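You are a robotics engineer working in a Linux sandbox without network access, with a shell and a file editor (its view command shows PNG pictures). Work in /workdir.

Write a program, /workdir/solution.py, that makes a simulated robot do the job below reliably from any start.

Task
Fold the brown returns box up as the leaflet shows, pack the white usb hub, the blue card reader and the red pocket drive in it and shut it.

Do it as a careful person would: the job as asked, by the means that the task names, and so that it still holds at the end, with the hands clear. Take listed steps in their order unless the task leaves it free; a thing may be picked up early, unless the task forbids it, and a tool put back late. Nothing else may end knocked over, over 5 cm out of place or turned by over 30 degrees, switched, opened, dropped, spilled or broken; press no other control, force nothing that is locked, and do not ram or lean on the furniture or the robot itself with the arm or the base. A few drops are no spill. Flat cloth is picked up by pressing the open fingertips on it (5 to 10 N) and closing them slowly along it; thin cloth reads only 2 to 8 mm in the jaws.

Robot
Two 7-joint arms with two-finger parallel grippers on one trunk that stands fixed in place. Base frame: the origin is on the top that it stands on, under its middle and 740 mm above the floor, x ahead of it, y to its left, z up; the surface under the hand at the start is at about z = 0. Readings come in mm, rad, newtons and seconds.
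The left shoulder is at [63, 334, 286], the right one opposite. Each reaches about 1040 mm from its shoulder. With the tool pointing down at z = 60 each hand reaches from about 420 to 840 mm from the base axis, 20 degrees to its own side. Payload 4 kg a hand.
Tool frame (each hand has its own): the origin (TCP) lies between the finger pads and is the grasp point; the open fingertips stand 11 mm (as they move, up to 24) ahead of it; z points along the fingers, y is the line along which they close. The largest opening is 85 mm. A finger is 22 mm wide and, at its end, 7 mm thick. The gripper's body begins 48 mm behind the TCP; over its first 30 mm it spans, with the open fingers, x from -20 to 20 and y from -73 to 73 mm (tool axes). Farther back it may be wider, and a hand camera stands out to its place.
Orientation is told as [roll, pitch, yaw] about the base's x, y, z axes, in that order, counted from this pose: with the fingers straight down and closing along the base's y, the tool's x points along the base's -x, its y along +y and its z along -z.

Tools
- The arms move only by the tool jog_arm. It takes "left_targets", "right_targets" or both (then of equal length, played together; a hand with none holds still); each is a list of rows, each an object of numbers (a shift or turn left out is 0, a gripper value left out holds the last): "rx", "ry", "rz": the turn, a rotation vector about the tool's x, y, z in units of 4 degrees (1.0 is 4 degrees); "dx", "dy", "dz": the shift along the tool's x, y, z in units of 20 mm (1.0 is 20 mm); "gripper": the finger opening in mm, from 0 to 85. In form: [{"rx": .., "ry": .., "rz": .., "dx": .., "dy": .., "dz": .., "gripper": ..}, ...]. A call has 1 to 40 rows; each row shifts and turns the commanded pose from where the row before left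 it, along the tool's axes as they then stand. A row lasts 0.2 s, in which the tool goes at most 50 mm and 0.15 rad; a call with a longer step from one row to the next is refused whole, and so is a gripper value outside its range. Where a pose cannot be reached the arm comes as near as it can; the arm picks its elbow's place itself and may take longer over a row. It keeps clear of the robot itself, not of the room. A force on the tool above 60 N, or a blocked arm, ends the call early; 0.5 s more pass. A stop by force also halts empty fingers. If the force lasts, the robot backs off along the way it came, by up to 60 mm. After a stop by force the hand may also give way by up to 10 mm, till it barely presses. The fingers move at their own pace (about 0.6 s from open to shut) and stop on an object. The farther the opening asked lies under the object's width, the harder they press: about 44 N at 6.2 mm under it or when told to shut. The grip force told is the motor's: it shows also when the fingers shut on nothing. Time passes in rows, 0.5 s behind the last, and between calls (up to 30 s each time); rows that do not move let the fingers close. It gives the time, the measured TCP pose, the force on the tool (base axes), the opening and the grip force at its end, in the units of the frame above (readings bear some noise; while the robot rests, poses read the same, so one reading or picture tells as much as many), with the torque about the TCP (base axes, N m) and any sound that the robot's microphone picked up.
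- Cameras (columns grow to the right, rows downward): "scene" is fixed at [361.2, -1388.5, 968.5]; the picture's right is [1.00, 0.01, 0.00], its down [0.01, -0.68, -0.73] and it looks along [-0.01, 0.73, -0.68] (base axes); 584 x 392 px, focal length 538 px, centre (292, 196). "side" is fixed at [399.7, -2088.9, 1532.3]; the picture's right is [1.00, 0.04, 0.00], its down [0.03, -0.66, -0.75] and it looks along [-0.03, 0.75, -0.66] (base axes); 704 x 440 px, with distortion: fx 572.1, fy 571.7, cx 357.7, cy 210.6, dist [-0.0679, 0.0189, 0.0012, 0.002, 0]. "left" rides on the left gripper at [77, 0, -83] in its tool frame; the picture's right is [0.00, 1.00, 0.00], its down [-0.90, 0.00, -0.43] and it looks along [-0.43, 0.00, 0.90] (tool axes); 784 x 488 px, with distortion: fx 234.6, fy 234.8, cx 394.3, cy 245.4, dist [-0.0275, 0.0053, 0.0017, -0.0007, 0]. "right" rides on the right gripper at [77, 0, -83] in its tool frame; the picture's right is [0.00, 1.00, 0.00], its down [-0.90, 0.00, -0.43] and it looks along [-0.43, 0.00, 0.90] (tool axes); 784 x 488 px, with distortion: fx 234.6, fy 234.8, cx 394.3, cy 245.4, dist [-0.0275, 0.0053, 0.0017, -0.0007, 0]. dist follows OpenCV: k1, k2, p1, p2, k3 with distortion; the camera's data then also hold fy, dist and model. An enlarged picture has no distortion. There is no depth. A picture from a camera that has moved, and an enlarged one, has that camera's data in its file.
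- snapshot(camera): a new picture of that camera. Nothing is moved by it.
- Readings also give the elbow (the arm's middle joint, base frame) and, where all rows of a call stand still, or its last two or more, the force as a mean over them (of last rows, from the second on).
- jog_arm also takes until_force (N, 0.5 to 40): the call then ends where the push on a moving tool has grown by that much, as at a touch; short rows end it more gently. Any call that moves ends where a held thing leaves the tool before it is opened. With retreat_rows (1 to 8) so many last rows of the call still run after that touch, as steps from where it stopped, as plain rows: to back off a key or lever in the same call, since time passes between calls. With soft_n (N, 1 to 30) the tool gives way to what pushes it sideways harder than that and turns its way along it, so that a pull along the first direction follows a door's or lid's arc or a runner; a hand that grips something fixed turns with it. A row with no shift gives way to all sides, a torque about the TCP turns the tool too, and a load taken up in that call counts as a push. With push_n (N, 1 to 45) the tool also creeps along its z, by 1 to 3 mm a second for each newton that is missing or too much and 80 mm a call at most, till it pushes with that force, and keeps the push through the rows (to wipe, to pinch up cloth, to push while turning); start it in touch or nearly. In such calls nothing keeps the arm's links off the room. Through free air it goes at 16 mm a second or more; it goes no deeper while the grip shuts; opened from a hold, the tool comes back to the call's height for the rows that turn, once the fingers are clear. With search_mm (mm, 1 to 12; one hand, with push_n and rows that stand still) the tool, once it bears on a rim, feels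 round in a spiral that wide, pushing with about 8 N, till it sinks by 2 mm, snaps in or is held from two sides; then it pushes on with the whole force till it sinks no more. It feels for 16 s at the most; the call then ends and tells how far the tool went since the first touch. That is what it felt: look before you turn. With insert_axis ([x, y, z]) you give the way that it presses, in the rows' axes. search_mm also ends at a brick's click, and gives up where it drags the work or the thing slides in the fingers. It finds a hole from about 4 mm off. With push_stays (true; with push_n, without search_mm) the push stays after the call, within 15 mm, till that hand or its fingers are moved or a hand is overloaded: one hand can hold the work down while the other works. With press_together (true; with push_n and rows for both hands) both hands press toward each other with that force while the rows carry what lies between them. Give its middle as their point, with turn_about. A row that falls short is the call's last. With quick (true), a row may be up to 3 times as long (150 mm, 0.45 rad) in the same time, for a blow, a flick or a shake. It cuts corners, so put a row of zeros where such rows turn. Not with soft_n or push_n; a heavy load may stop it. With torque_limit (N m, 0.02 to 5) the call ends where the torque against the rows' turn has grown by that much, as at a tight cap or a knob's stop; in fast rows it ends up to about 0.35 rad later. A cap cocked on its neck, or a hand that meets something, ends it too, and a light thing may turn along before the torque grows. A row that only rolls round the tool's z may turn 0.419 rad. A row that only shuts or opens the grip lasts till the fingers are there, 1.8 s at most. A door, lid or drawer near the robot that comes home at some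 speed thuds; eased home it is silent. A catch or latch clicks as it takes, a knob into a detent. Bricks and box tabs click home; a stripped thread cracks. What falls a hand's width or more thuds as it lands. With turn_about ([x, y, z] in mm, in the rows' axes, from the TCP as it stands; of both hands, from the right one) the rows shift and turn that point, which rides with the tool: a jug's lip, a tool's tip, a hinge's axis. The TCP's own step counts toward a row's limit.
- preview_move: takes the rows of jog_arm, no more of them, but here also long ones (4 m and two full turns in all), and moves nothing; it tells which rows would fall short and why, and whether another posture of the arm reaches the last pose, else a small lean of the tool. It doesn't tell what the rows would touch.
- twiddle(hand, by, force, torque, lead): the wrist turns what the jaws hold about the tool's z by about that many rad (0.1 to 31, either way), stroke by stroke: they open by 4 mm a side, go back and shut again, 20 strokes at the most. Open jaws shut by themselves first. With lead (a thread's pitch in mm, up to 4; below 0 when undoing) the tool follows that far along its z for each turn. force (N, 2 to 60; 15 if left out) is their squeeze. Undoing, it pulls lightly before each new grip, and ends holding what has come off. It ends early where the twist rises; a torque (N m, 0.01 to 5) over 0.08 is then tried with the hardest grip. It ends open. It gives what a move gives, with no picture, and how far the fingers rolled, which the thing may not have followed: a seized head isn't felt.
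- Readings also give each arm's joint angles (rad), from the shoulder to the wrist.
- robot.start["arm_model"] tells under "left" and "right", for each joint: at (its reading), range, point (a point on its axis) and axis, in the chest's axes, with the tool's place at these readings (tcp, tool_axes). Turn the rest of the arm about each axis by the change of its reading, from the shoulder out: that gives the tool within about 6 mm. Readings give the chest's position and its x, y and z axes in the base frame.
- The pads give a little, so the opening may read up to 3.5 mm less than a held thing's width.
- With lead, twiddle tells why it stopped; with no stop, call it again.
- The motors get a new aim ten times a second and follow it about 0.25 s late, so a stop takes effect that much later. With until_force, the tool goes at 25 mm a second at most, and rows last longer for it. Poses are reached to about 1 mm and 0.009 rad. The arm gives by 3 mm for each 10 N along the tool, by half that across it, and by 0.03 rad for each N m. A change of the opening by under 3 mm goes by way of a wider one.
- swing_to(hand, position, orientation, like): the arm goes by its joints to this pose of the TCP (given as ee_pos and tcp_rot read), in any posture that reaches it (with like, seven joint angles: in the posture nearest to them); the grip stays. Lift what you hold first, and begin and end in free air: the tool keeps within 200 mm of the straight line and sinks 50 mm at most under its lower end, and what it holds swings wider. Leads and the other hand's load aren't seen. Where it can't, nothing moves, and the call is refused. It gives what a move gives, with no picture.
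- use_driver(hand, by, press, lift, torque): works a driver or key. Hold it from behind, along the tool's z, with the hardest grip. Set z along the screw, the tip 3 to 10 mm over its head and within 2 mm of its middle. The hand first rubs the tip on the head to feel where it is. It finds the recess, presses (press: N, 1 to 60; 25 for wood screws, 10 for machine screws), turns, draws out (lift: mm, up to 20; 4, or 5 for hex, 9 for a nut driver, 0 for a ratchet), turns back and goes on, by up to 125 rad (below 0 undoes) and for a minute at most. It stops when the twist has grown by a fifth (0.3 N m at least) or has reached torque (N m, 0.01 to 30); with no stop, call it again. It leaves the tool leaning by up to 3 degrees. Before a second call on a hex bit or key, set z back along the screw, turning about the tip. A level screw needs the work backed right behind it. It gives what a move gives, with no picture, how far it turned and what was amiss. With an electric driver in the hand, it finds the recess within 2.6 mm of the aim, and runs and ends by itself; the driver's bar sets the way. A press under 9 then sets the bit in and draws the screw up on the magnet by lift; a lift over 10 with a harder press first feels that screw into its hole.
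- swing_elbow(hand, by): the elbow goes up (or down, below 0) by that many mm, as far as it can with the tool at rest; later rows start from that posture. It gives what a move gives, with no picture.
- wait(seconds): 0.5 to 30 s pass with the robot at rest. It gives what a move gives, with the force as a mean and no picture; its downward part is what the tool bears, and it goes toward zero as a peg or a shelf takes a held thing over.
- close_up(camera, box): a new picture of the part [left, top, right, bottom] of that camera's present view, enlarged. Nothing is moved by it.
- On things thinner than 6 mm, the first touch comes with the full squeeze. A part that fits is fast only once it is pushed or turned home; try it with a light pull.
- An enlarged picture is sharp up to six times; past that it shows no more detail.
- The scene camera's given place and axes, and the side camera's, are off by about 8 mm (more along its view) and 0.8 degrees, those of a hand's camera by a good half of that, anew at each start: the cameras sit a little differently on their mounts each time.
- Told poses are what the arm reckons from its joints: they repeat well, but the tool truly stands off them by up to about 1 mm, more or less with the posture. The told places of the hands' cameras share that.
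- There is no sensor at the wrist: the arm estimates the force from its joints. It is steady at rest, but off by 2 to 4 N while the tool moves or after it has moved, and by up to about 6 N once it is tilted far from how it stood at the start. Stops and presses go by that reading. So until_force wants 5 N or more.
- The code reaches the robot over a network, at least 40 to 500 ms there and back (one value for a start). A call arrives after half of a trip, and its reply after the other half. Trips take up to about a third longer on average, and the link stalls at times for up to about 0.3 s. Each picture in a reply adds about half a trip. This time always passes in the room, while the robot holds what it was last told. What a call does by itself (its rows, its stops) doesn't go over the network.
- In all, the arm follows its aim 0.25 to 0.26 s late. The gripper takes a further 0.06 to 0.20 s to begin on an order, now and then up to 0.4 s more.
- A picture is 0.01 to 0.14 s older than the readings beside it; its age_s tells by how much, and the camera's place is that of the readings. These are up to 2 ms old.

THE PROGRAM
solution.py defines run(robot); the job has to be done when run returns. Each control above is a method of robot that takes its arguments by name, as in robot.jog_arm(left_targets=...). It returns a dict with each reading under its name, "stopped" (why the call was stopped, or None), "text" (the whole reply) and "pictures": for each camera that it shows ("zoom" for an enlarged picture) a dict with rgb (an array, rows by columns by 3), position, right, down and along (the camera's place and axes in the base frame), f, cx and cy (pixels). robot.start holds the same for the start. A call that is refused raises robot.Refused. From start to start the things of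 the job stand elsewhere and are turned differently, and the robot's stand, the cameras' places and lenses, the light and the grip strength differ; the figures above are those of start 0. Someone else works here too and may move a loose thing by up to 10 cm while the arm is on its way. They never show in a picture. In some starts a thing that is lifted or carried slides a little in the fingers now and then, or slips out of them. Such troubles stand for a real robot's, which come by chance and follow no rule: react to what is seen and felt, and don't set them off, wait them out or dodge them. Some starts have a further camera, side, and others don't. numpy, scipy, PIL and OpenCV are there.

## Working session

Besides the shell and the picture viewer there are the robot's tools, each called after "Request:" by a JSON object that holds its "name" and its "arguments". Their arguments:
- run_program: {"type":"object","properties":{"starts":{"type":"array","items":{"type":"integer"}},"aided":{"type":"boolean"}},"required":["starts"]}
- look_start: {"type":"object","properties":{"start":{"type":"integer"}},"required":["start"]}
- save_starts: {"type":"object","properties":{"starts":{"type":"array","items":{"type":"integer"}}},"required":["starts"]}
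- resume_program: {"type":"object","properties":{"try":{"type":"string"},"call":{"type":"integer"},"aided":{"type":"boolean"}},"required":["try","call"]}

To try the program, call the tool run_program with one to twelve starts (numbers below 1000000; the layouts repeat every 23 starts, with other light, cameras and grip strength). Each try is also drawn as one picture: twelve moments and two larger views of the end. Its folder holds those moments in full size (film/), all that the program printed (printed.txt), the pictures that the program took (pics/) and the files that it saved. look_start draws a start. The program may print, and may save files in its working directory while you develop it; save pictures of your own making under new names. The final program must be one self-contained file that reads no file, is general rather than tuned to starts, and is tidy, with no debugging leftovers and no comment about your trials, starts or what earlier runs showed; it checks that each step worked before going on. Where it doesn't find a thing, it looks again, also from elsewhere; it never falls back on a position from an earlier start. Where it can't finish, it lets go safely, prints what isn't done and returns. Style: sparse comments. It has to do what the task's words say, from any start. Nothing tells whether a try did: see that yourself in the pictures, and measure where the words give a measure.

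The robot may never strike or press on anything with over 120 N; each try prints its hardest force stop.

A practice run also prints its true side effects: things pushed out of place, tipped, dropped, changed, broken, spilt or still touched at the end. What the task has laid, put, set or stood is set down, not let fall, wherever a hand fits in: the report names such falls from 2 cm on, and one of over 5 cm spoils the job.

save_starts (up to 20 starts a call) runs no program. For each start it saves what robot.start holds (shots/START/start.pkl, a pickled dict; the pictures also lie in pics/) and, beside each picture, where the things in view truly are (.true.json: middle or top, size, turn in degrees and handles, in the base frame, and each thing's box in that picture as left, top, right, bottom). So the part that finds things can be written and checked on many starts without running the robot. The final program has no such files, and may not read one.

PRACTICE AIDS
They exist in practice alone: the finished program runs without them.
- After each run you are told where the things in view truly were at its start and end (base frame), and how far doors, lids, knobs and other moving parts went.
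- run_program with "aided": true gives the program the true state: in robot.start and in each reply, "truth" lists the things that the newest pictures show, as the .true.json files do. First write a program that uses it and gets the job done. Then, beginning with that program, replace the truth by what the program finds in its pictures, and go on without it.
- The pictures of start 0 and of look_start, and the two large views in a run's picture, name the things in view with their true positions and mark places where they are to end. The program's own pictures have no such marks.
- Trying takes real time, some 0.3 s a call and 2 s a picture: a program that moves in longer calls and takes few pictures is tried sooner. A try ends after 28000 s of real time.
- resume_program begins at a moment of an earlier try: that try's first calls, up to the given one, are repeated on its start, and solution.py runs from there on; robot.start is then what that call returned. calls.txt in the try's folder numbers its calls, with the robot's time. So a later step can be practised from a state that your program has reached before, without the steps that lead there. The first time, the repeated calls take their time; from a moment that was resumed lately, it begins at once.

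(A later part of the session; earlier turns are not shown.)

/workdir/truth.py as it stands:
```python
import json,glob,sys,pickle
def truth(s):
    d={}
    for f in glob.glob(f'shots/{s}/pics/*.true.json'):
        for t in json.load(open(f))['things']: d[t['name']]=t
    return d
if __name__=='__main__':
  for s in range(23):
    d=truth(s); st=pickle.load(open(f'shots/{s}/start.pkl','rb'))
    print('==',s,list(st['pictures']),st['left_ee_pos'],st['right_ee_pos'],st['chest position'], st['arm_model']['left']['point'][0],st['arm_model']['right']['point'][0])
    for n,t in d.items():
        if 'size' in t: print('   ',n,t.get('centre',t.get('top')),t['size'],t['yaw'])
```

View /workdir/v/scenes0.png

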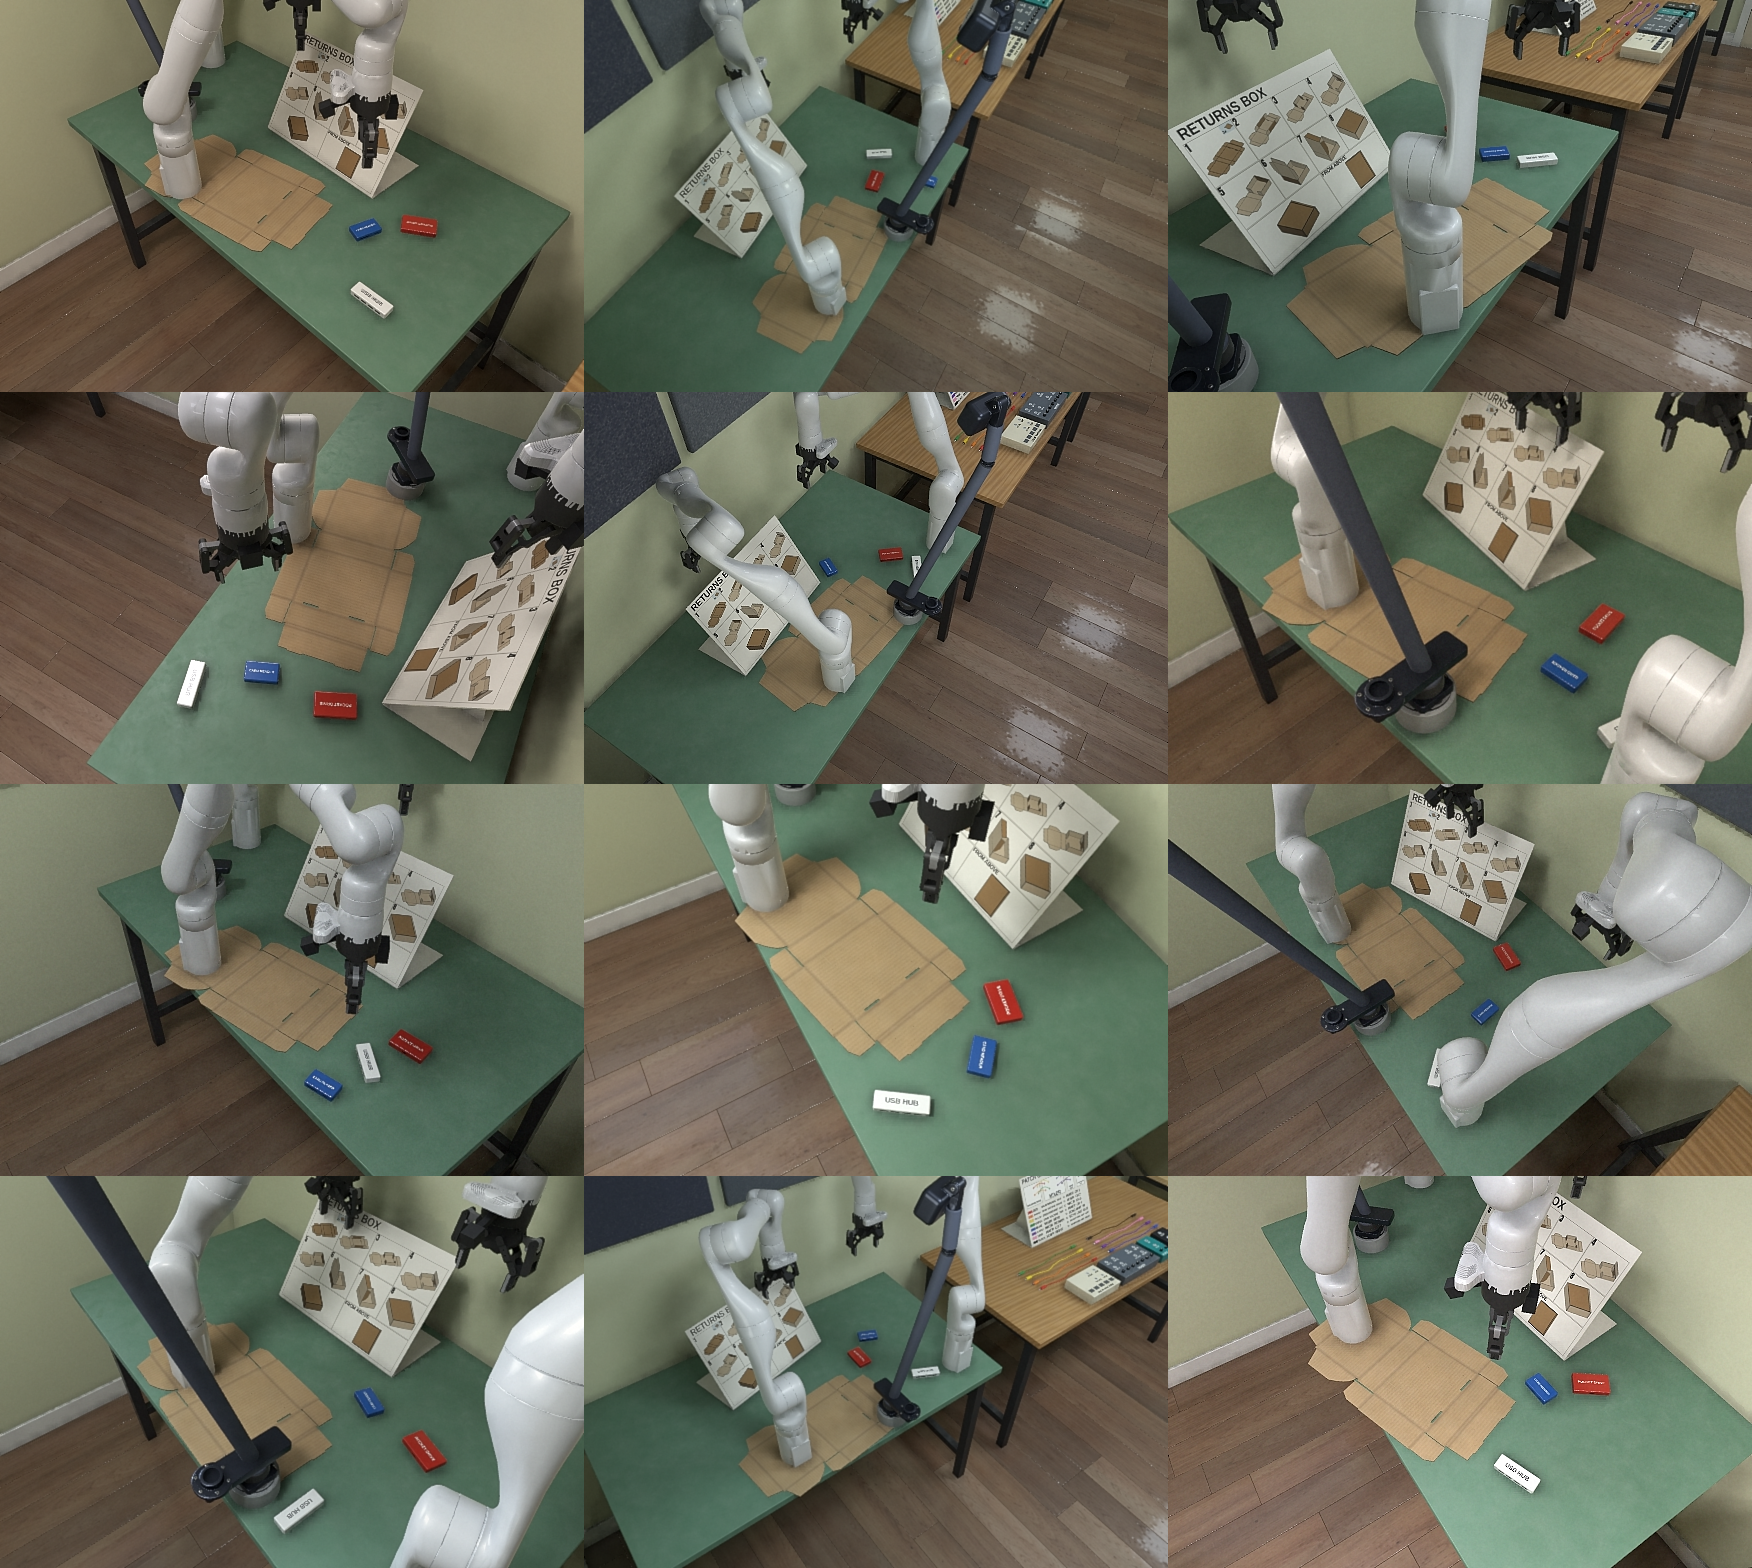

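View /workdir/v/scenes1.png

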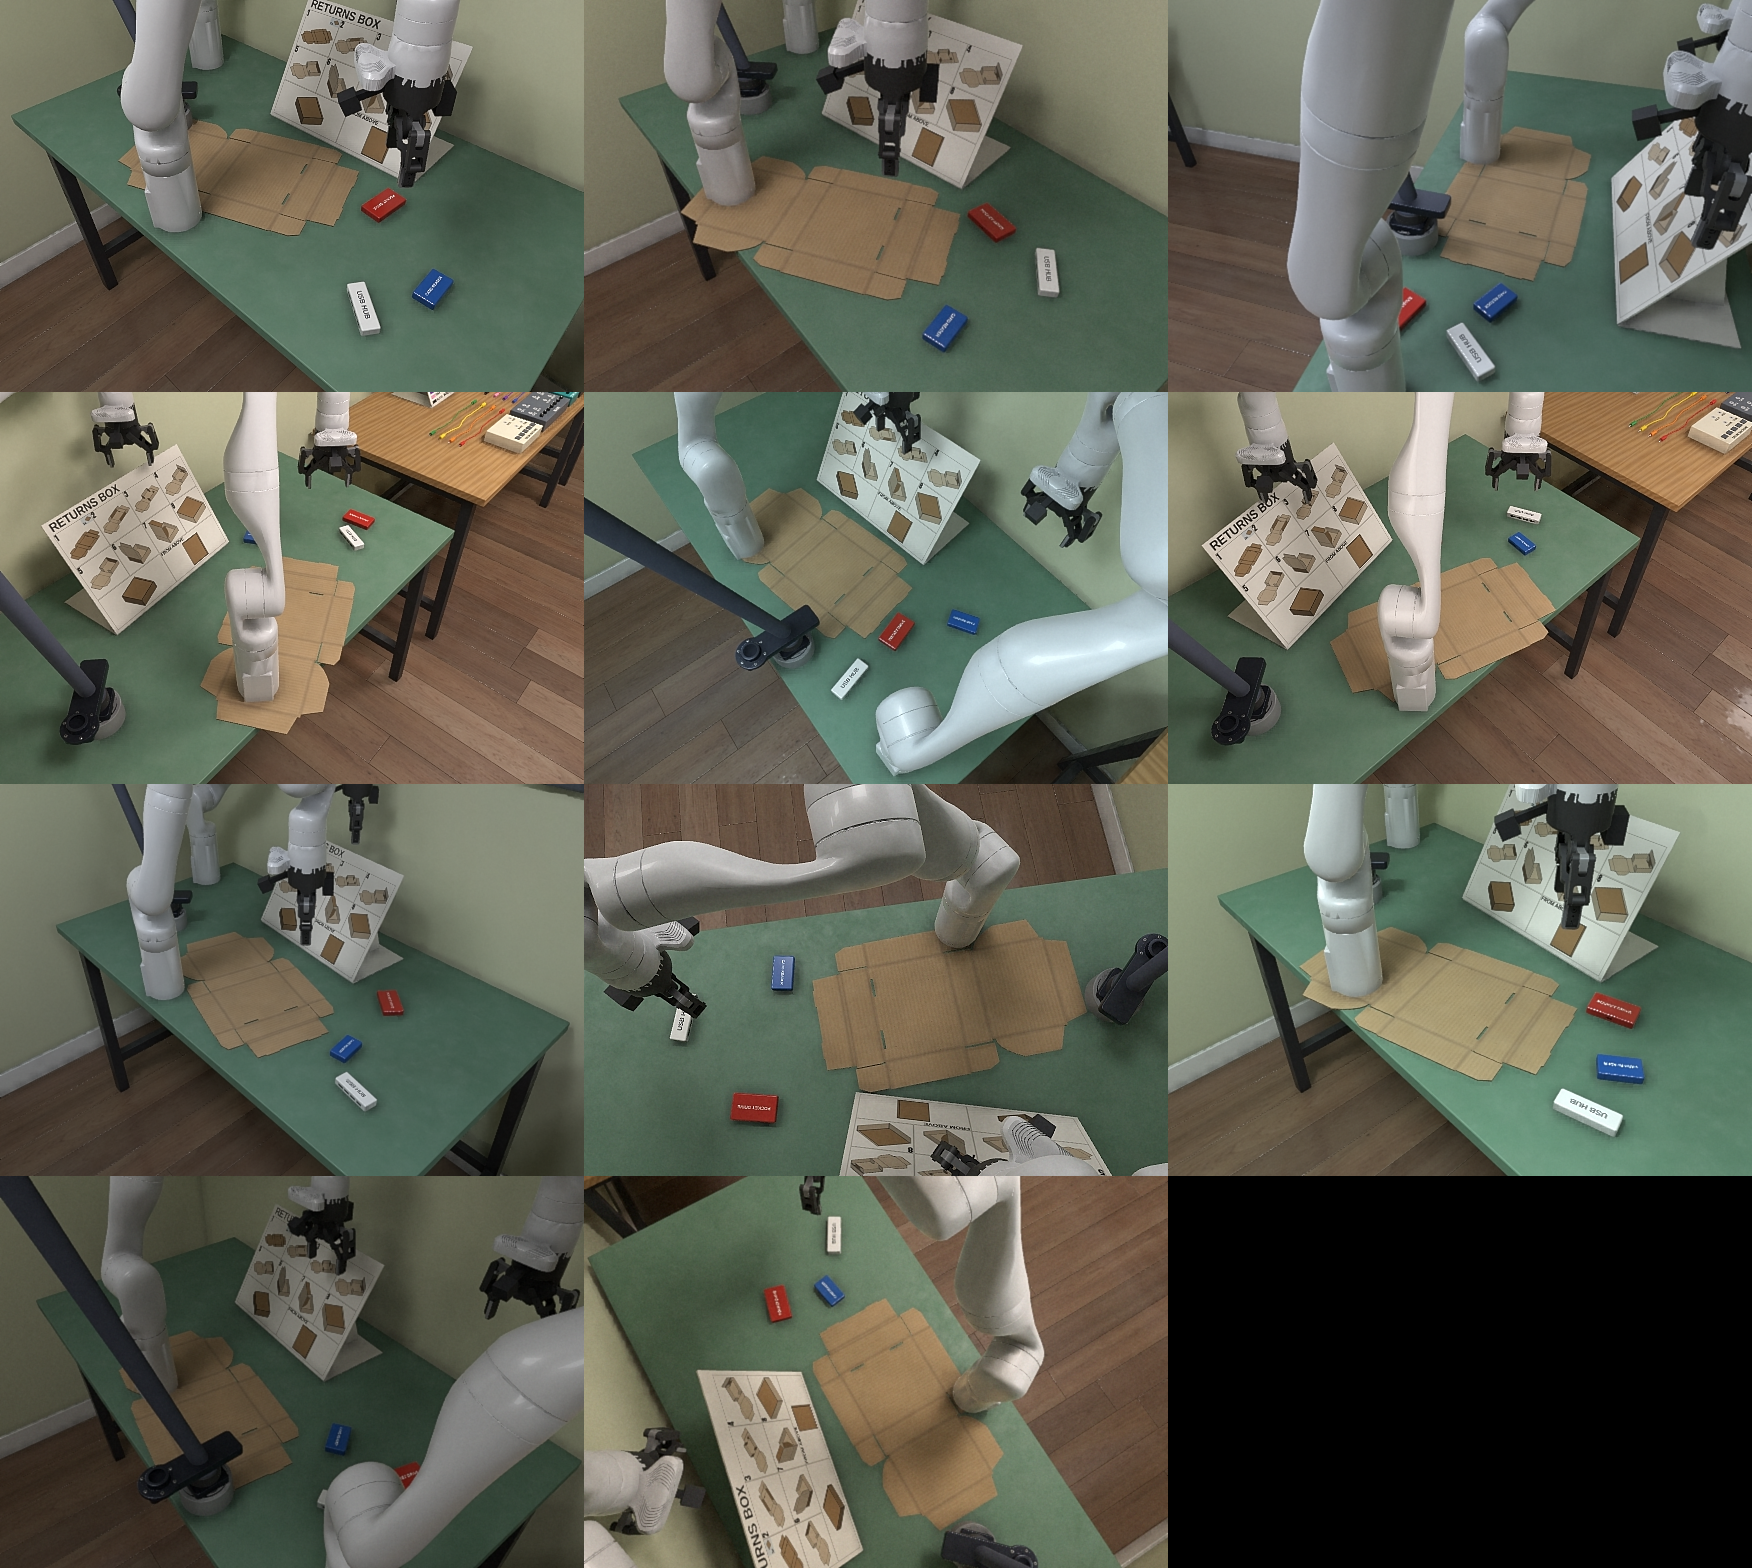

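```bash
cd /workdir; cat > solution.py <<'E'
def run(robot):
    p=robot.start['pictures']['scene']
    print(p['rgb'].shape)
    robot.close_up(camera='scene',box=[0,40,230,280])
    robot.close_up(camera='scene',box=[0,90,120,190])
    robot.close_up(camera='scene',box=[90,50,220,160])
    robot.close_up(camera='scene',box=[20,140,140,250])
    robot.close_up(camera='scene',box=[110,100,230,210])
    robot.close_up(camera='scene',box=[110,170,400,370])
    print([m for m in dir(robot)])
E
```

```text
(no output)
```

Request:
{"name": "run_program", "arguments": {"starts": [2], "aided": true}}

```text
start 2: the program ran to its end; ended at 3 s after 6 calls; force stops 0; side effects: none; picture: runs/003_start2/film.png
truly, at the start (base frame, mm): brown returns box middle [243.0, -404.0, 2.0], turned 33.0 degrees; white usb hub middle [458.0, -654.0, 9.0], turned 87.0 degrees; brown returns box inside top [242.0, -403.0, 3.0], turned 33.0 degrees; blue card reader middle [512.0, -562.0, 9.0], turned 86.0 degrees; red pocket drive middle [633.0, -498.0, 8.0], turned -173.0 degrees; box leaflet middle [429.0, -115.0, 133.0], turned -39.0 degrees; brown returns box inner wall middle [333.0, -545.0, 2.0], turned to -0.0 degrees (shut 90.0, open 0.0); brown returns box wall top middle [317.0, -520.0, 2.0], turned to -0.0 degrees (shut 90.0, open 0.0); brown returns box front wall middle [301.0, -495.0, 2.0], turned to -0.0 degrees (shut 90.0, open 0.0); brown returns box right front ear middle [404.0, -428.0, 2.0], turned to -0.0 degrees (shut 90.0, open 0.0); brown returns box left front ear middle [197.0, -561.0, 2.0], turned to -0.0 degrees (shut 90.0, open 0.0); brown returns box right side middle [346.0, -338.0, 2.0], turned to 0.0 degrees (shut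 90.0, open 0.0); brown returns box left side middle [139.0, -471.0, 2.0], turned to 0.0 degrees (shut 90.0, open 0.0); brown returns box right back ear middle [288.0, -247.0, 2.0], turned to 0.0 degrees (shut 90.0, open 0.0)
truly, at the end (base frame, mm): brown returns box middle [243.0, -404.0, 2.0], turned 33.0 degrees; white usb hub middle [458.0, -654.0, 9.0], turned 87.0 degrees; brown returns box inside top [242.0, -403.0, 3.0], turned 33.0 degrees; blue card reader middle [512.0, -562.0, 9.0], turned 86.0 degrees; red pocket drive middle [633.0, -498.0, 8.0], turned -173.0 degrees; box leaflet middle [429.0, -115.0, 133.0], turned -39.0 degrees; brown returns box inner wall middle [333.0, -545.0, 2.0], turned to -0.0 degrees (shut 90.0, open 0.0); brown returns box wall top middle [317.0, -520.0, 2.0], turned to -0.0 degrees (shut 90.0, open 0.0); brown returns box front wall middle [301.0, -495.0, 2.0], turned to -0.0 degrees (shut 90.0, open 0.0); brown returns box right front ear middle [404.0, -428.0, 2.0], turned to -0.0 degrees (shut 90.0, open 0.0); brown returns box left front ear middle [197.0, -561.0, 2.0], turned to -0.0 degrees (shut 90.0, open 0.0); brown returns box right side middle [346.0, -338.0, 2.0], turned to 0.0 degrees (shut 90.0, open 0.0); brown returns box left side middle [139.0, -471.0, 2.0], turned to 0.0 degrees (shut 90.0, open 0.0); brown returns box right back ear middle [288.0, -247.0, 2.0], turned to 0.0 degrees (shut 90.0, open 0.0)
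truly, parts that move: brown returns box inner wall turns from 90 (shut) to 0 (open) degrees: -0 at the start, -0 to -0 on the way, -0 at the end; brown returns box wall top turns from 90 (shut) to 0 (open) degrees: -0 at the start, -0 to -0 on the way, -0 at the end; brown returns box front wall turns from 90 (shut) to 0 (open) degrees: -0 at the start, -0 to -0 on the way, -0 at the end; brown returns box right front ear turns from 90 (shut) to 0 (open) degrees: -0 at the start, -0 to -0 on the way, -0 at the end; brown returns box left front ear turns from 90 (shut) to 0 (open) degrees: -0 at the start, -0 to -0 on the way, -0 at the end; brown returns box right side turns from 90 (shut) to 0 (open) degrees: 0 at the start, 0 to 0 on the way, 0 at the end; brown returns box left side turns from 90 (shut) to 0 (open) degrees: 0 at the start, 0 to 0 on the way, 0 at the end; brown returns box right back ear turns from 90 (shut) to 0 (open) degrees: 0 at the start, 0 to 0 on the way, 0 at the end
(392, 584, 3)
['Refused', '__class__', '__delattr__', '__dict__', '__dir__', '__doc__', '__eq__', '__firstlineno__', '__format__', '__ge__', '__getattr__', '__getattribute__', '__getstate__', '__gt__', '__hash__', '__init__', '__init_subclass__', '__le__', '__lt__', '__module__', '__ne__', '__new__', '__reduce__', '__reduce_ex__', '__repr__', '__setattr__', '__sizeof__', '__static_attributes__', '__str__', '__subclasshook__', '__weakref__', '_answer', '_n', 'start']
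```

```bash
cd /workdir; ls -R runs/003_start2; cat runs/003_start2/calls.txt; python3 -c "
from PIL import Image
import glob
for f in sorted(glob.glob('runs/003_start2/pics/*.png')): print(f,Image.open(f).size)"
```

```text
runs/003_start2:
calls.txt
film
film.png
pics
printed.txt
solution.py

runs/003_start2/film:
00_0s.png
01_0s.png
02_0s.png
03_0s.png
04_0s.png
05_0s.png
06_3s.png
07_3s.png
08_3s.png
09_3s.png
10_3s.png
11_3s.png

runs/003_start2/pics:
000_left.json
000_left.png
000_right.json
000_right.png
000_scene.json
000_scene.png
000_side.json
000_side.png
001_zoom.json
001_zoom.png
002_zoom.json
002_zoom.png
003_zoom.json
003_zoom.png
004_zoom.json
004_zoom.png
005_zoom.json
005_zoom.png
006_zoom.json
006_zoom.png
1 0.2 s close_up
2 0.7 s close_up
3 1.3 s close_up
4 1.8 s close_up
5 2.3 s close_up
6 2.8 s close_up
runs/003_start2/pics/000_left.png (784, 488)
runs/003_start2/pics/000_right.png (784, 488)
runs/003_start2/pics/000_scene.png (584, 392)
runs/003_start2/pics/000_side.png (704, 440)
runs/003_start2/pics/001_zoom.png (584, 392)
runs/003_start2/pics/002_zoom.png (584, 392)
runs/003_start2/pics/003_zoom.png (584, 392)
runs/003_start2/pics/004_zoom.png (584, 392)
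runs/003_start2/pics/005_zoom.png (584, 392)
runs/003_start2/pics/006_zoom.png (584, 392)
```

```bash
cd /workdir; cat > mont.py <<'E'
import sys
from PIL import Image, ImageDraw
def mont(out,files,cols=2,size=None):
    ims=[Image.open(f).convert('RGB') for f in files]
    w,h=size or (max(i.size[0] for i in ims),max(i.size[1] for i in ims))
    rows=(len(ims)+cols-1)//cols
    W=Image.new('RGB',(w*cols,h*rows))
    for k,(i,f) in enumerate(zip(ims,files)):
        s=min(w/i.size[0],h/i.size[1])
        if size: i=i.resize((int(i.size[0]*s),int(i.size[1]*s)),Image.LANCZOS)
        ImageDraw.Draw(i).text((3,3),f.split('/')[-1],fill=(255,255,0))
        W.paste(i,(w*(k%cols),h*(k//cols)))
    W.save(out)
if __name__=='__main__':
    a=sys.argv
    size=None
    if 'x' in a[3] and a[3][0].isdigit() and '.' not in a[3]:
        size=tuple(map(int,a[3].split('x'))); files=a[4:]
    else: files=a[3:]
    mont(a[1],files,int(a[2]),size)
E
python3 mont.py v/m.png 2 runs/003_start2/pics/*zoom.png
```

```text
(no output)
```

View /workdir/v/m.png

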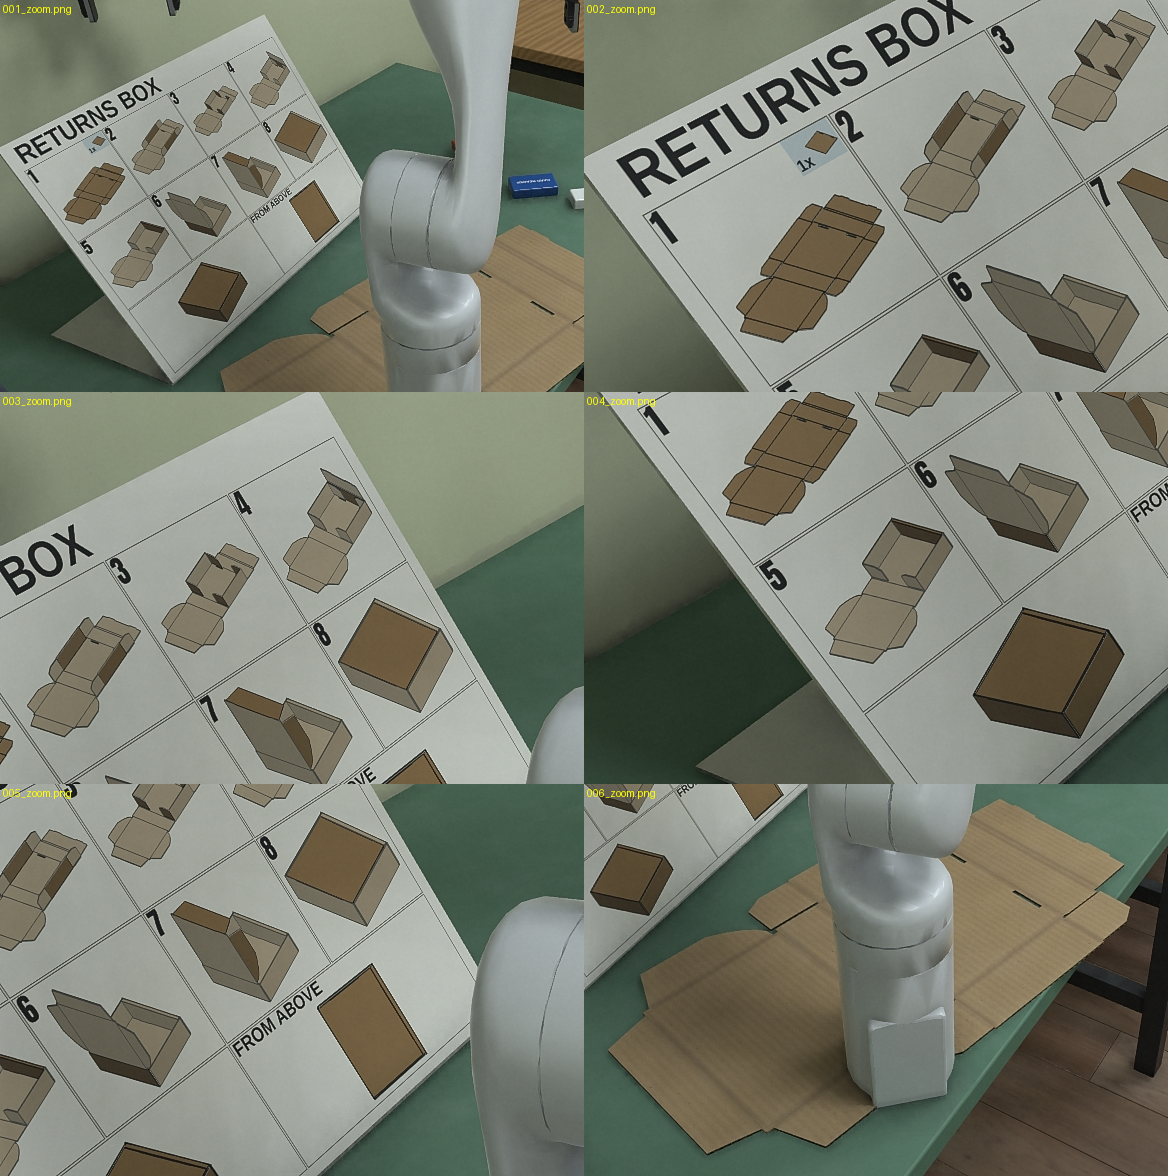

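```bash
cd /workdir; cat > geo.py <<'E'
from truth import *
import numpy as np, collections
acc=collections.defaultdict(lambda:collections.defaultdict(list))
for s in range(23):
    d=truth(s); b=d['brown returns box']
    a=np.radians(b['yaw'])
    # refine yaw
    R=np.array([[np.cos(a),-np.sin(a),0],[np.sin(a),np.cos(a),0],[0,0,1]])
    c=np.array(b['centre']);c[2]=0
    for n,t in d.items():
        if n.startswith('brown'):
            for k in('centre','pivot','top'):
                if k in t: acc[n][k].append(R.T@(np.array(t[k])-c))
            if 'handles' in t:
                for i,h in enumerate(t['handles']): acc[n]['h%d'%i].append(R.T@(np.array(h)-c))
            if 'axis' in t: acc[n]['axis'].append(R.T@np.array(t['axis']))
            if 'shut_open' in t: acc[n]['so'].append(t['shut_open'])
    print(s,'base L',(R.T@(np.array([60,330,0])-c)).round(),'base R',(R.T@(np.array([60,-330,0])-c)).round(),'mast',(R.T@(np.array([0,0,0])-c)).round(),'leaf',(R.T@(np.array(d['box leaflet']['centre'])-c)).round(),d['box leaflet']['yaw']-b['yaw'])
for n in acc:
    print(n)
    for k,v in acc[n].items(): print('    ',k,len(v),np.mean(v,0).round(1),np.std(v,0).round(1))
E
python3 geo.py
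```

```text
0 base L [454. 558.   0.] base R [-80. 170.   0.] mast [151. 413.   0.] leaf [308. -74. 133.] -102.0
1 base L [-71. 158.   0.] base R [-140. -498.    0.] mast [-165. -164.    0.] leaf [347. -59. 133.] -90.0
2 base L [246. 715.   0.] base R [-113.  162.    0.] mast [ 16. 471.   0.] leaf [313. 141. 133.] -72.0
3 base L [377. 496.   0.] base R [-164.  117.    0.] mast [ 72. 356.   0.] leaf [299. -66. 133.] -106.0
4 base L [-104.  169.    0.] base R [ -35. -487.    0.] mast [-129. -165.    0.] leaf [250. 147. 133.] -82.0
5 base L [-24. 181.   0.] base R [-139. -469.    0.] mast [-140. -134.    0.] leaf [365.  28. 133.] -113.0
6 base L [520. 568.   0.] base R [-40. 218.   0.] mast [208. 444.   0.] leaf [318. -35. 133.] -99.0
7 base L [516. 625.   0.] base R [-44. 276.   0.] mast [204. 501.   0.] leaf [374.  22. 133.] -100.0
8 base L [-95. 208.   0.] base R [-130. -451.    0.] mast [-172. -118.    0.] leaf [297.  87. 133.] -75.0
9 base L [-34. 161.   0.] base R [ -22. -498.    0.] mast [ -88. -170.    0.] leaf [414.  83. 133.] -87.0
10 base L [ -8. 179.   0.] base R [ -89. -476.    0.] mast [-108. -141.    0.] leaf [386.  29. 133.] -83.0
11 base L [604. 541.   0.] base R [ 11. 252.   0.] mast [281. 451.   0.] leaf [403. -44. 133.] -105.0
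12 base L [425. 376.   0.] base R [-178.  108.    0.] mast [ 99. 297.   0.] leaf [ 249. -144.  133.] -110.0
13 base L [658. 405.   0.] base R [ 13. 267.   0.] mast [323. 395.   0.] leaf [338. -25. 133.] -114.0
14 base L [-123.  171.    0.] base R [ -77. -488.    0.] mast [-160. -163.    0.] leaf [314. -19. 133.] -83.0
15 base L [643. 432.   0.] base R [ 15. 228.   0.] mast [311. 387.   0.] leaf [395. -58. 133.] -111.0
16 base L [-96. 231.   0.] base R [-222. -417.    0.] mast [-218.  -82.    0.] leaf [271.  34. 133.] -93.0
17 base L [185. 789.   0.] base R [-135.  212.    0.] mast [-28. 530.   0.] leaf [291. 297. 133.] -58.0
18 base L [139. 722.   0.] base R [-191.  151.    0.] mast [-78. 467.   0.] leaf [306. 166. 133.] -81.0
19 base L [343. 562.   0.] base R [-147.  120.    0.] mast [ 58. 386.   0.] leaf [297.  25. 133.] -108.0
20 base L [531. 509.   0.] base R [-52. 199.   0.] mast [212. 407.   0.] leaf [347. -39. 133.] -110.0
21 base L [-70. 163.   0.] base R [  22. -491.    0.] mast [ -84. -172.    0.] leaf [353. 198. 133.] -85.0
22 base L [309. 586.   0.] base R [-150.  111.    0.] mast [ 36. 390.   0.] leaf [302.  60. 133.] -99.0
brown returns box
     centre 23 [0. 0. 2.] [0. 0. 0.]
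brown returns box inside
     top 21 [0.  1.8 3. ] [0.3 0.5 0. ]
brown returns box inner wall
     centre 19 [  -0.2 -167.3    2. ] [0.9 0.3 0. ]
     pivot 19 [  -0.3 -141.2    2. ] [0.7 0.3 0. ]
     h0 19 [  -0.3 -185.5    2. ] [0.9 0.4 0. ]
     axis 19 [-1.  0.  0.] [0. 0. 0.]
     so 19 [90.  0.] [0. 0.]
brown returns box wall top
     centre 17 [-1.00e-01 -1.38e+02  2.00e+00] [0.7 0.4 0. ]
     pivot 17 [  -0.2 -134.5    2. ] [0.7 0.4 0. ]
     axis 17 [-1.  0.  0.] [0. 0. 0.]
     so 17 [90.  0.] [0. 0.]
brown returns box front wall
     centre 18 [-1.000e-01 -1.083e+02  2.000e+00] [0.6 0.3 0. ]
     pivot 18 [ -0.1 -81.5   2. ] [0.4 0.4 0. ]
     axis 18 [-1.  0.  0.] [0. 0. 0.]
     so 18 [90.  0.] [0. 0.]
brown returns box right back ear
     centre 19 [123.1 107.6   2. ] [0.7 0.7 0. ]
     pivot 19 [123.8  78.3   2. ] [0.6 0.8 0. ]
     h0 19 [118.8 130.3   2. ] [0.6 0.8 0. ]
     axis 19 [ 1. -0.  0.] [0. 0. 0.]
     so 19 [90.  0.] [0. 0.]
brown returns box right side
     centre 22 [123.1   0.    2. ] [0.3 0.7 0. ]
     pivot 22 [96.4  0.1  2. ] [0.4 0.7 0. ]
     axis 22 [-0. -1.  0.] [0. 0. 0.]
     so 22 [90.  0.] [0. 0.]
brown returns box right front ear
     centre 23 [ 122.9 -107.3    2. ] [0.6 0.7 0. ]
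     pivot 23 [123.6 -78.    2. ] [0.4 0.7 0. ]
     h0 23 [ 118.6 -130.     2. ] [0.7 0.7 0. ]
     axis 23 [-1.  0.  0.] [0. 0. 0.]
     so 23 [90.  0.] [0. 0.]
brown returns box left front ear
     centre 14 [-123.2 -107.1    2. ] [0.5 0.5 0. ]
     pivot 14 [-124.   -77.8    2. ] [0.4 0.6 0. ]
     h0 14 [-112.8 -129.8    2. ] [0.6 0.6 0. ]
     axis 14 [-1.  0.  0.] [0. 0. 0.]
     so 14 [90.  0.] [0. 0.]
brown returns box right lid wing
     centre 11 [112.4 214.9   2. ] [1.1 0.7 0. ]
     pivot 11 [ 92.  211.6   2. ] [1.1 0.6 0. ]
     h0 11 [129.  227.3   2. ] [1.3 0.7 0. ]
     axis 11 [-0. -1.  0.] [0. 0. 0.]
     so 11 [90.  0.] [0. 0.]
brown returns box back wall
     centre 12 [1.000e-01 1.083e+02 2.000e+00] [0.5 0.3 0. ]
     pivot 12 [-0.1 81.7  2. ] [0.6 0.4 0. ]
     axis 12 [1. 0. 0.] [0. 0. 0.]
     so 12 [90.  0.] [0. 0.]
brown returns box left side
     centre 13 [-123.3    0.3    2. ] [0.4 0.6 0. ]
     pivot 13 [-96.5   0.2   2. ] [0.4 0.6 0. ]
     axis 13 [0. 1. 0.] [0. 0. 0.]
     so 13 [90.  0.] [0. 0.]
brown returns box left back ear
     centre 6 [-123.1  108.     2. ] [0.8 0.5 0. ]
     pivot 6 [-123.5   78.6    2. ] [0.4 0.7 0. ]
     h0 6 [-112.6  130.7    2. ] [0.8 0.4 0. ]
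     axis 6 [ 1. -0.  0.] [0. 0. 0.]
     so 6 [90.  0.] [0. 0.]
brown returns box lid
     centre 4 [-2.000e-01  2.112e+02  2.000e+00] [0.7 0.2 0. ]
     pivot 4 [-1.000e-01  1.346e+02  2.000e+00] [0.3 0.4 0. ]
     axis 4 [1. 0. 0.] [0. 0. 0.]
     so 4 [90.  0.] [0. 0.]
brown returns box lid flap
     centre 1 [2.000e-01 3.097e+02 2.000e+00] [0. 0. 0.]
     pivot 1 [  0.6 287.8   2. ] [0. 0. 0.]
     h0 1 [  0.4 324.5   2. ] [0. 0. 0.]
     axis 1 [ 1. -0.  0.] [0. 0. 0.]
     so 1 [90.  0.] [0. 0.]
```

```bash
cd /workdir; pip list 2>/dev/null | head -40; which gcc g++ cc clang; cat > ortho.py <<'E'
import numpy as np, cv2, pickle, json
from PIL import Image
def project(p,P):
    d=np.asarray(P,float)-np.asarray(p['position'])
    z=d@np.asarray(p['along']); x=d@np.asarray(p['right'])/z; y=d@np.asarray(p['down'])/z
    ok=z>1
    if p.get('dist') is not None:
        k1,k2,p1,p2,k3=p['dist']; r2=x*x+y*y; ok&=r2<5
        k=1+k1*r2+k2*r2**2+k3*r2**3
        x,y=x*k+2*p1*x*y+p2*(r2+2*x*x),y*k+p1*(r2+2*y*y)+2*p2*x*y
    return np.where(ok,p['f']*x+p['cx'],-99),np.where(ok,p.get('fy',p['f'])*y+p['cy'],-99)
def ortho(p,c,yaw,ext,res,z=0):
    # image right = frame x, image up = frame y
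    xs=np.arange(ext[0],ext[1],res); ys=np.arange(ext[3],ext[2],-res)
    X,Y=np.meshgrid(xs,ys); a=np.radians(yaw)
    P=np.stack([c[0]+X*np.cos(a)-Y*np.sin(a),c[1]+X*np.sin(a)+Y*np.cos(a),0*X+z],-1)
    u,v=project(p,P)
    return cv2.remap(p['rgb'],(u-.5).astype('f4'),(v-.5).astype('f4'),cv2.INTER_LINEAR)
def load(f):
    p=json.load(open(f[:-4]+'.json')); p['rgb']=np.array(Image.open(f).convert('RGB')); return p
if __name__=='__main__':
    from truth import truth
    T=[]
    for s in range(23):
        st=pickle.load(open(f'shots/{s}/start.pkl','rb'))
        o=ortho(st['pictures']['side'],(0,0),-90,(-1000,1100,-400,1000),6).copy()
        for x in range(-400,1000,200): cv2.line(o,(0,int((1000-x)/6)),(1000,int((1000-x)/6)),(255,255,0) if x==0 else (90,90,90),1)
        for y in range(-1000,1100,200): cv2.line(o,(int((y+1000)/6),0),(int((y+1000)/6),1000),(255,255,0) if y==0 else (90,90,90),1)
        cv2.putText(o,str(s),(5,20),0,.7,(255,0,0),2)
        T.append(o)
    T+=[T[0]*0]*2
    Image.fromarray(np.vstack([np.hstack(T[i*5:i*5+5]) for i in range(5)])).save('v/m.png')
E
python3 ortho.py
```

```text
which: no gcc in (/usr/local/sbin:/usr/local/bin:/usr/sbin:/usr/bin:/sbin:/bin)
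which: no g++ in (/usr/local/sbin:/usr/local/bin:/usr/sbin:/usr/bin:/sbin:/bin)
which: no cc in (/usr/local/sbin:/usr/local/bin:/usr/sbin:/usr/bin:/sbin:/bin)
which: no clang in (/usr/local/sbin:/usr/local/bin:/usr/sbin:/usr/bin:/sbin:/bin)
```

View /workdir/v/m.png

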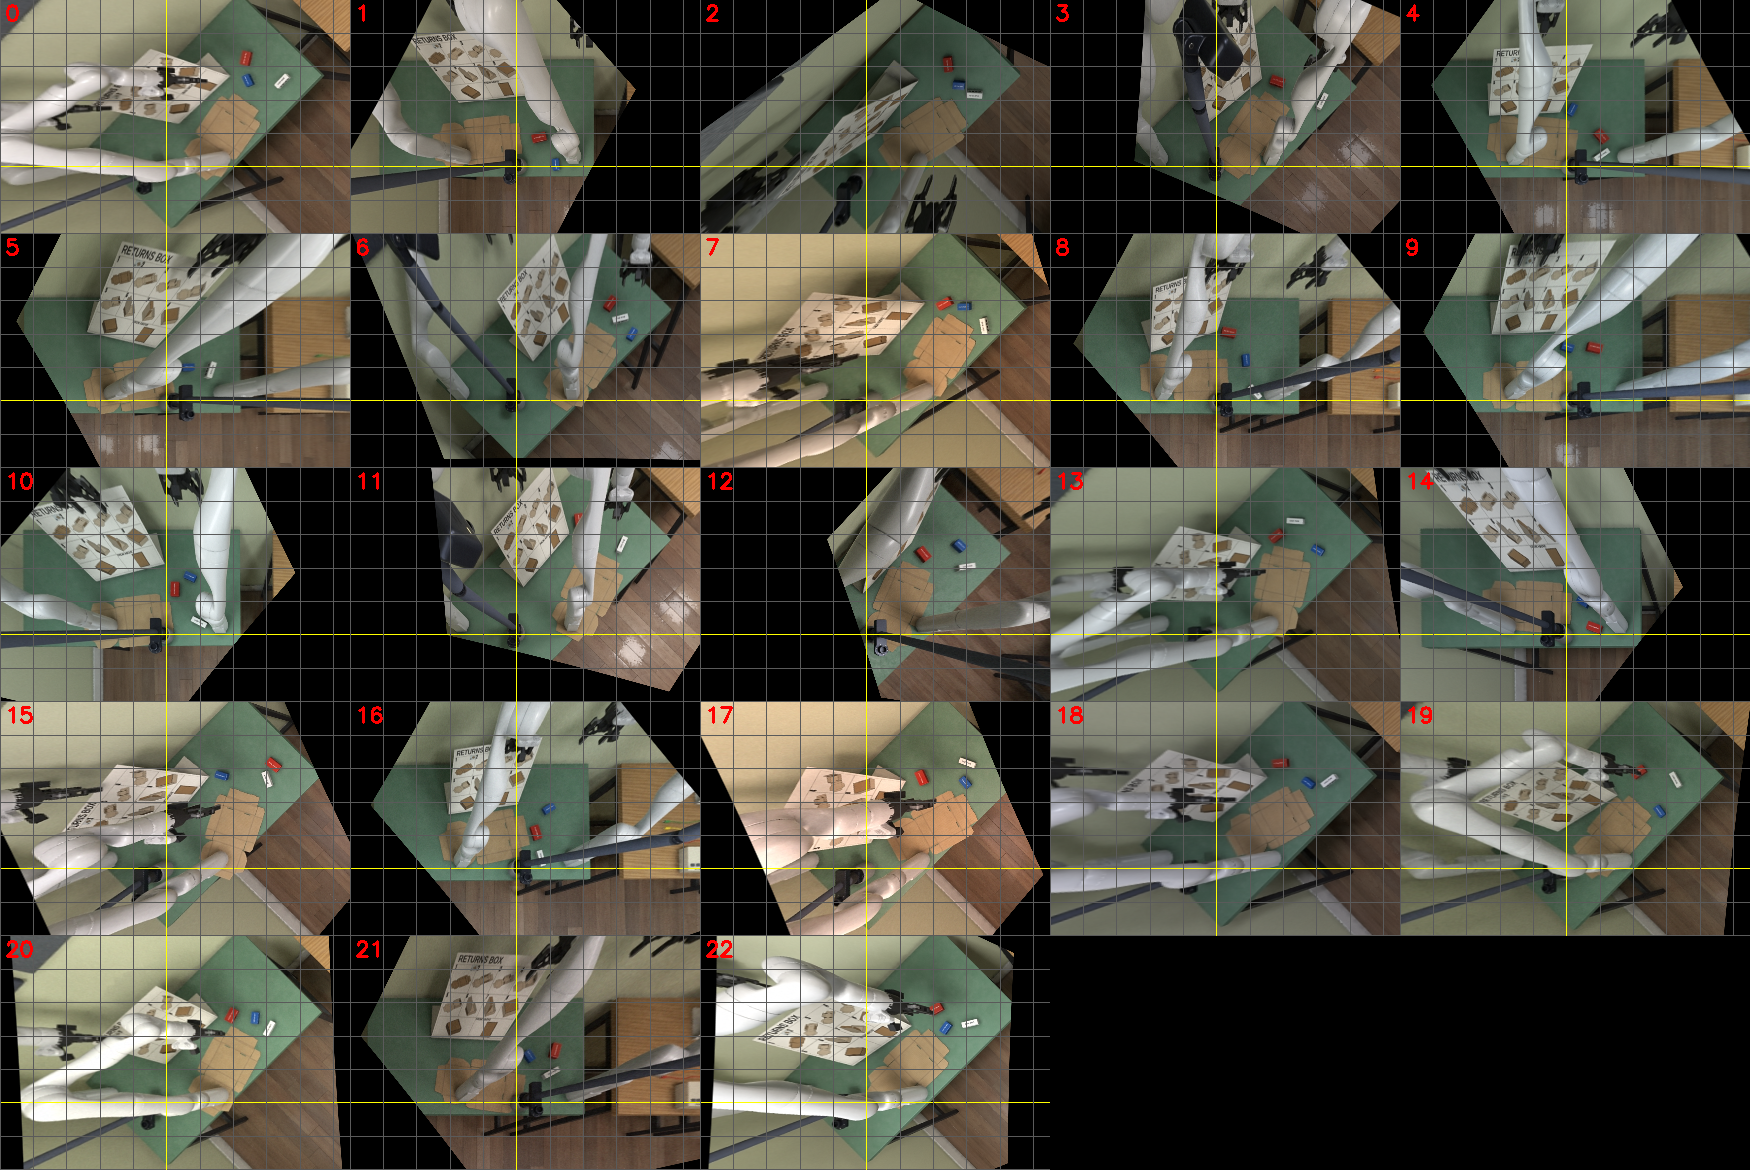

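```bash
cd /workdir; cat > xlib.py <<'E'
import numpy as np, cv2, time
from scipy.spatial.transform import Rotation as Rot
np.set_printoptions(precision=1,suppress=True,linewidth=200)
R0=np.diag([-1.,1.,-1.])
Z=np.array([0,0,1.])
def unit(v):
    v=np.asarray(v,float); return v/np.linalg.norm(v)
def rotz(a): return Rot.from_euler('z',a,degrees=True).as_matrix()
def rotv(axis,deg): return Rot.from_rotvec(unit(axis)*np.radians(deg)).as_matrix()
def frame(z,x):
    z=unit(z); x=np.asarray(x,float); x=unit(x-z*(x@z)); return np.stack([x,np.cross(z,x),z],1)
def rpy(R): return [float(a) for a in Rot.from_matrix(R@R0.T).as_euler('xyz')]
class X:
    def __init__(s,robot):
        s.r=robot; s.last=dict(robot.start); s.truth={}; s.take(robot.start); s.n=0
        s.cmd={h:s.pose(h) for h in('left','right')}
    def take(s,rep):
        s.last.update(rep)
        t=rep.get('truth')
        if t:
            for a in (t['things'] if isinstance(t,dict) else t): s.truth[a['name'].replace('brown returns box ','')]=a
        return rep
    def pose(s,h):
        return np.array(s.last[h+'_ee_pos'],float),Rot.from_euler('xyz',s.last[h+'_tcp_rot']).as_matrix()@R0
    def force(s,h): return np.array(s.last[h+'_ft_force'])
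    def rows(s,h,way,step=40,rstep=.14):
        p,R=s.cmd[h]; out=[]
        for w in way:
            q,Q=np.asarray(w[0],float),w[1]; g=w[2] if len(w)>2 else None
            rv=Rot.from_matrix(R.T@Q).as_rotvec()
            n=w[3] if len(w)>3 else max(1,int(np.ceil(max(np.linalg.norm(q-p)/step,np.linalg.norm(rv)/rstep))))
            d=(q-p)/n
            for i in range(n):
                dd=R.T@d/20; r=np.degrees(rv/n)/4
                row=dict(zip(('dx','dy','dz','rx','ry','rz'),map(float,[*dd,*r])))
                if g is not None: row['gripper']=float(g)
                out.append(row); R=R@Rot.from_rotvec(rv/n).as_matrix()
            p,R=q,Q
        return out,(p,R)
    def go(s,h,way,step=40,rstep=.14,say=True,**kw):
        return s.both({h:way},step,rstep,say,**kw)
    def both(s,ways,step=40,rstep=.14,say=True,**kw):
        rows={};end={}
        for h in ways: rows[h],end[h]=s.rows(h,ways[h],step,rstep)
        n=max(map(len,rows.values()))
        for h in rows: rows[h]+=[{'dx':0.}]*(n-len(rows[h]))
        for i in range(0,n,40):
            rep=s.take(s.r.jog_arm(**{h+'_targets':rows[h][i:i+40] for h in rows},**kw)); s.n+=1
            if rep['stopped']: break
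        for h in rows:
            s.cmd[h]=s.pose(h) if rep['stopped'] or 'push_n' in kw or 'soft_n' in kw else end[h]
            if say: s.say(h,rep,end[h])
        return rep
    def say(s,h,rep,end=None):
        p,R=s.pose(h)
        e='' if end is None else 'err %s %.1fdeg'%(p-end[0],np.degrees(Rot.from_matrix(R.T@end[1]).magnitude()))
        print('#%d'%s.r._n,h[0],'t%.0f'%rep['time'],p,e,'F',s.force(h),'op',s.last[h+'_opening'],s.last[h+'_finger_force'],rep['stopped'] or '',*[l for l in rep['text'].split('\n') if 'ound' in l])
    def swing(s,h,p,R,like=None):
        kw={} if like is None else {'like':[float(a) for a in like]}
        rep=s.take(s.r.swing_to(hand=h,position=[float(a) for a in p],orientation=rpy(R),**kw))
        s.cmd[h]=(np.array(p,float),R); s.say(h,rep,s.cmd[h]); return rep
    def snap(s,c): return s.take(s.r.snapshot(camera=c))['pictures'][c]
    def zoom(s,c,box): return s.take(s.r.close_up(camera=c,box=[int(a) for a in box]))['pictures']['zoom']
    def box(s):
        b=s.truth['brown returns box']; c=np.array(b['centre'],float); c[2]=0
        return c,rotz(b['yaw'])
    def angles(s):
        print('   ',s.truth['brown returns box']['centre'],s.truth['brown returns box']['yaw'],'tilt',s.truth['brown returns box']['tilt'],{k:v['now'] for k,v in s.truth.items() if 'now' in v and abs(v['now'])>.5})
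E
cat > e1.py <<'E'
def run(robot):
    t0=time.time()
    x=X(robot); c,B=x.box()
    print(type(robot.start['truth']))
    h='right'
    R=frame(-Z,B@[0,1,0])
    p=c+B@[0,-160,0]
    rep=x.go(h,[(p+200*Z,R,0)])
    print(rep['text'],list(rep),list(rep['pictures']),time.time()-t0)
    x.snap('right')
    print(time.time()-t0)
    x.go(h,[(p+40*Z,R,0)])
    rep=x.go(h,[(p+10*Z,R,0)],step=2,until_force=8)
    print(rep['text'],time.time()-t0)
    x.zoom('scene',[180,100,420,260])
    q=x.cmd[h][0]
    x.go(h,[(q,R,0,2)])
    x.go(h,[(q+B@[0,-30,0],R,0)],step=5)
    x.snap('scene');x.angles()
    x.go(h,[(q+B@[0,-60,0],R,0)],step=5)
    x.snap('scene');x.angles()
    x.go(h,[(q+B@[0,-60,100],R,0)])
    print(time.time()-t0)
E
cat xlib.py e1.py > solution.py
```

```text
(no output)
```

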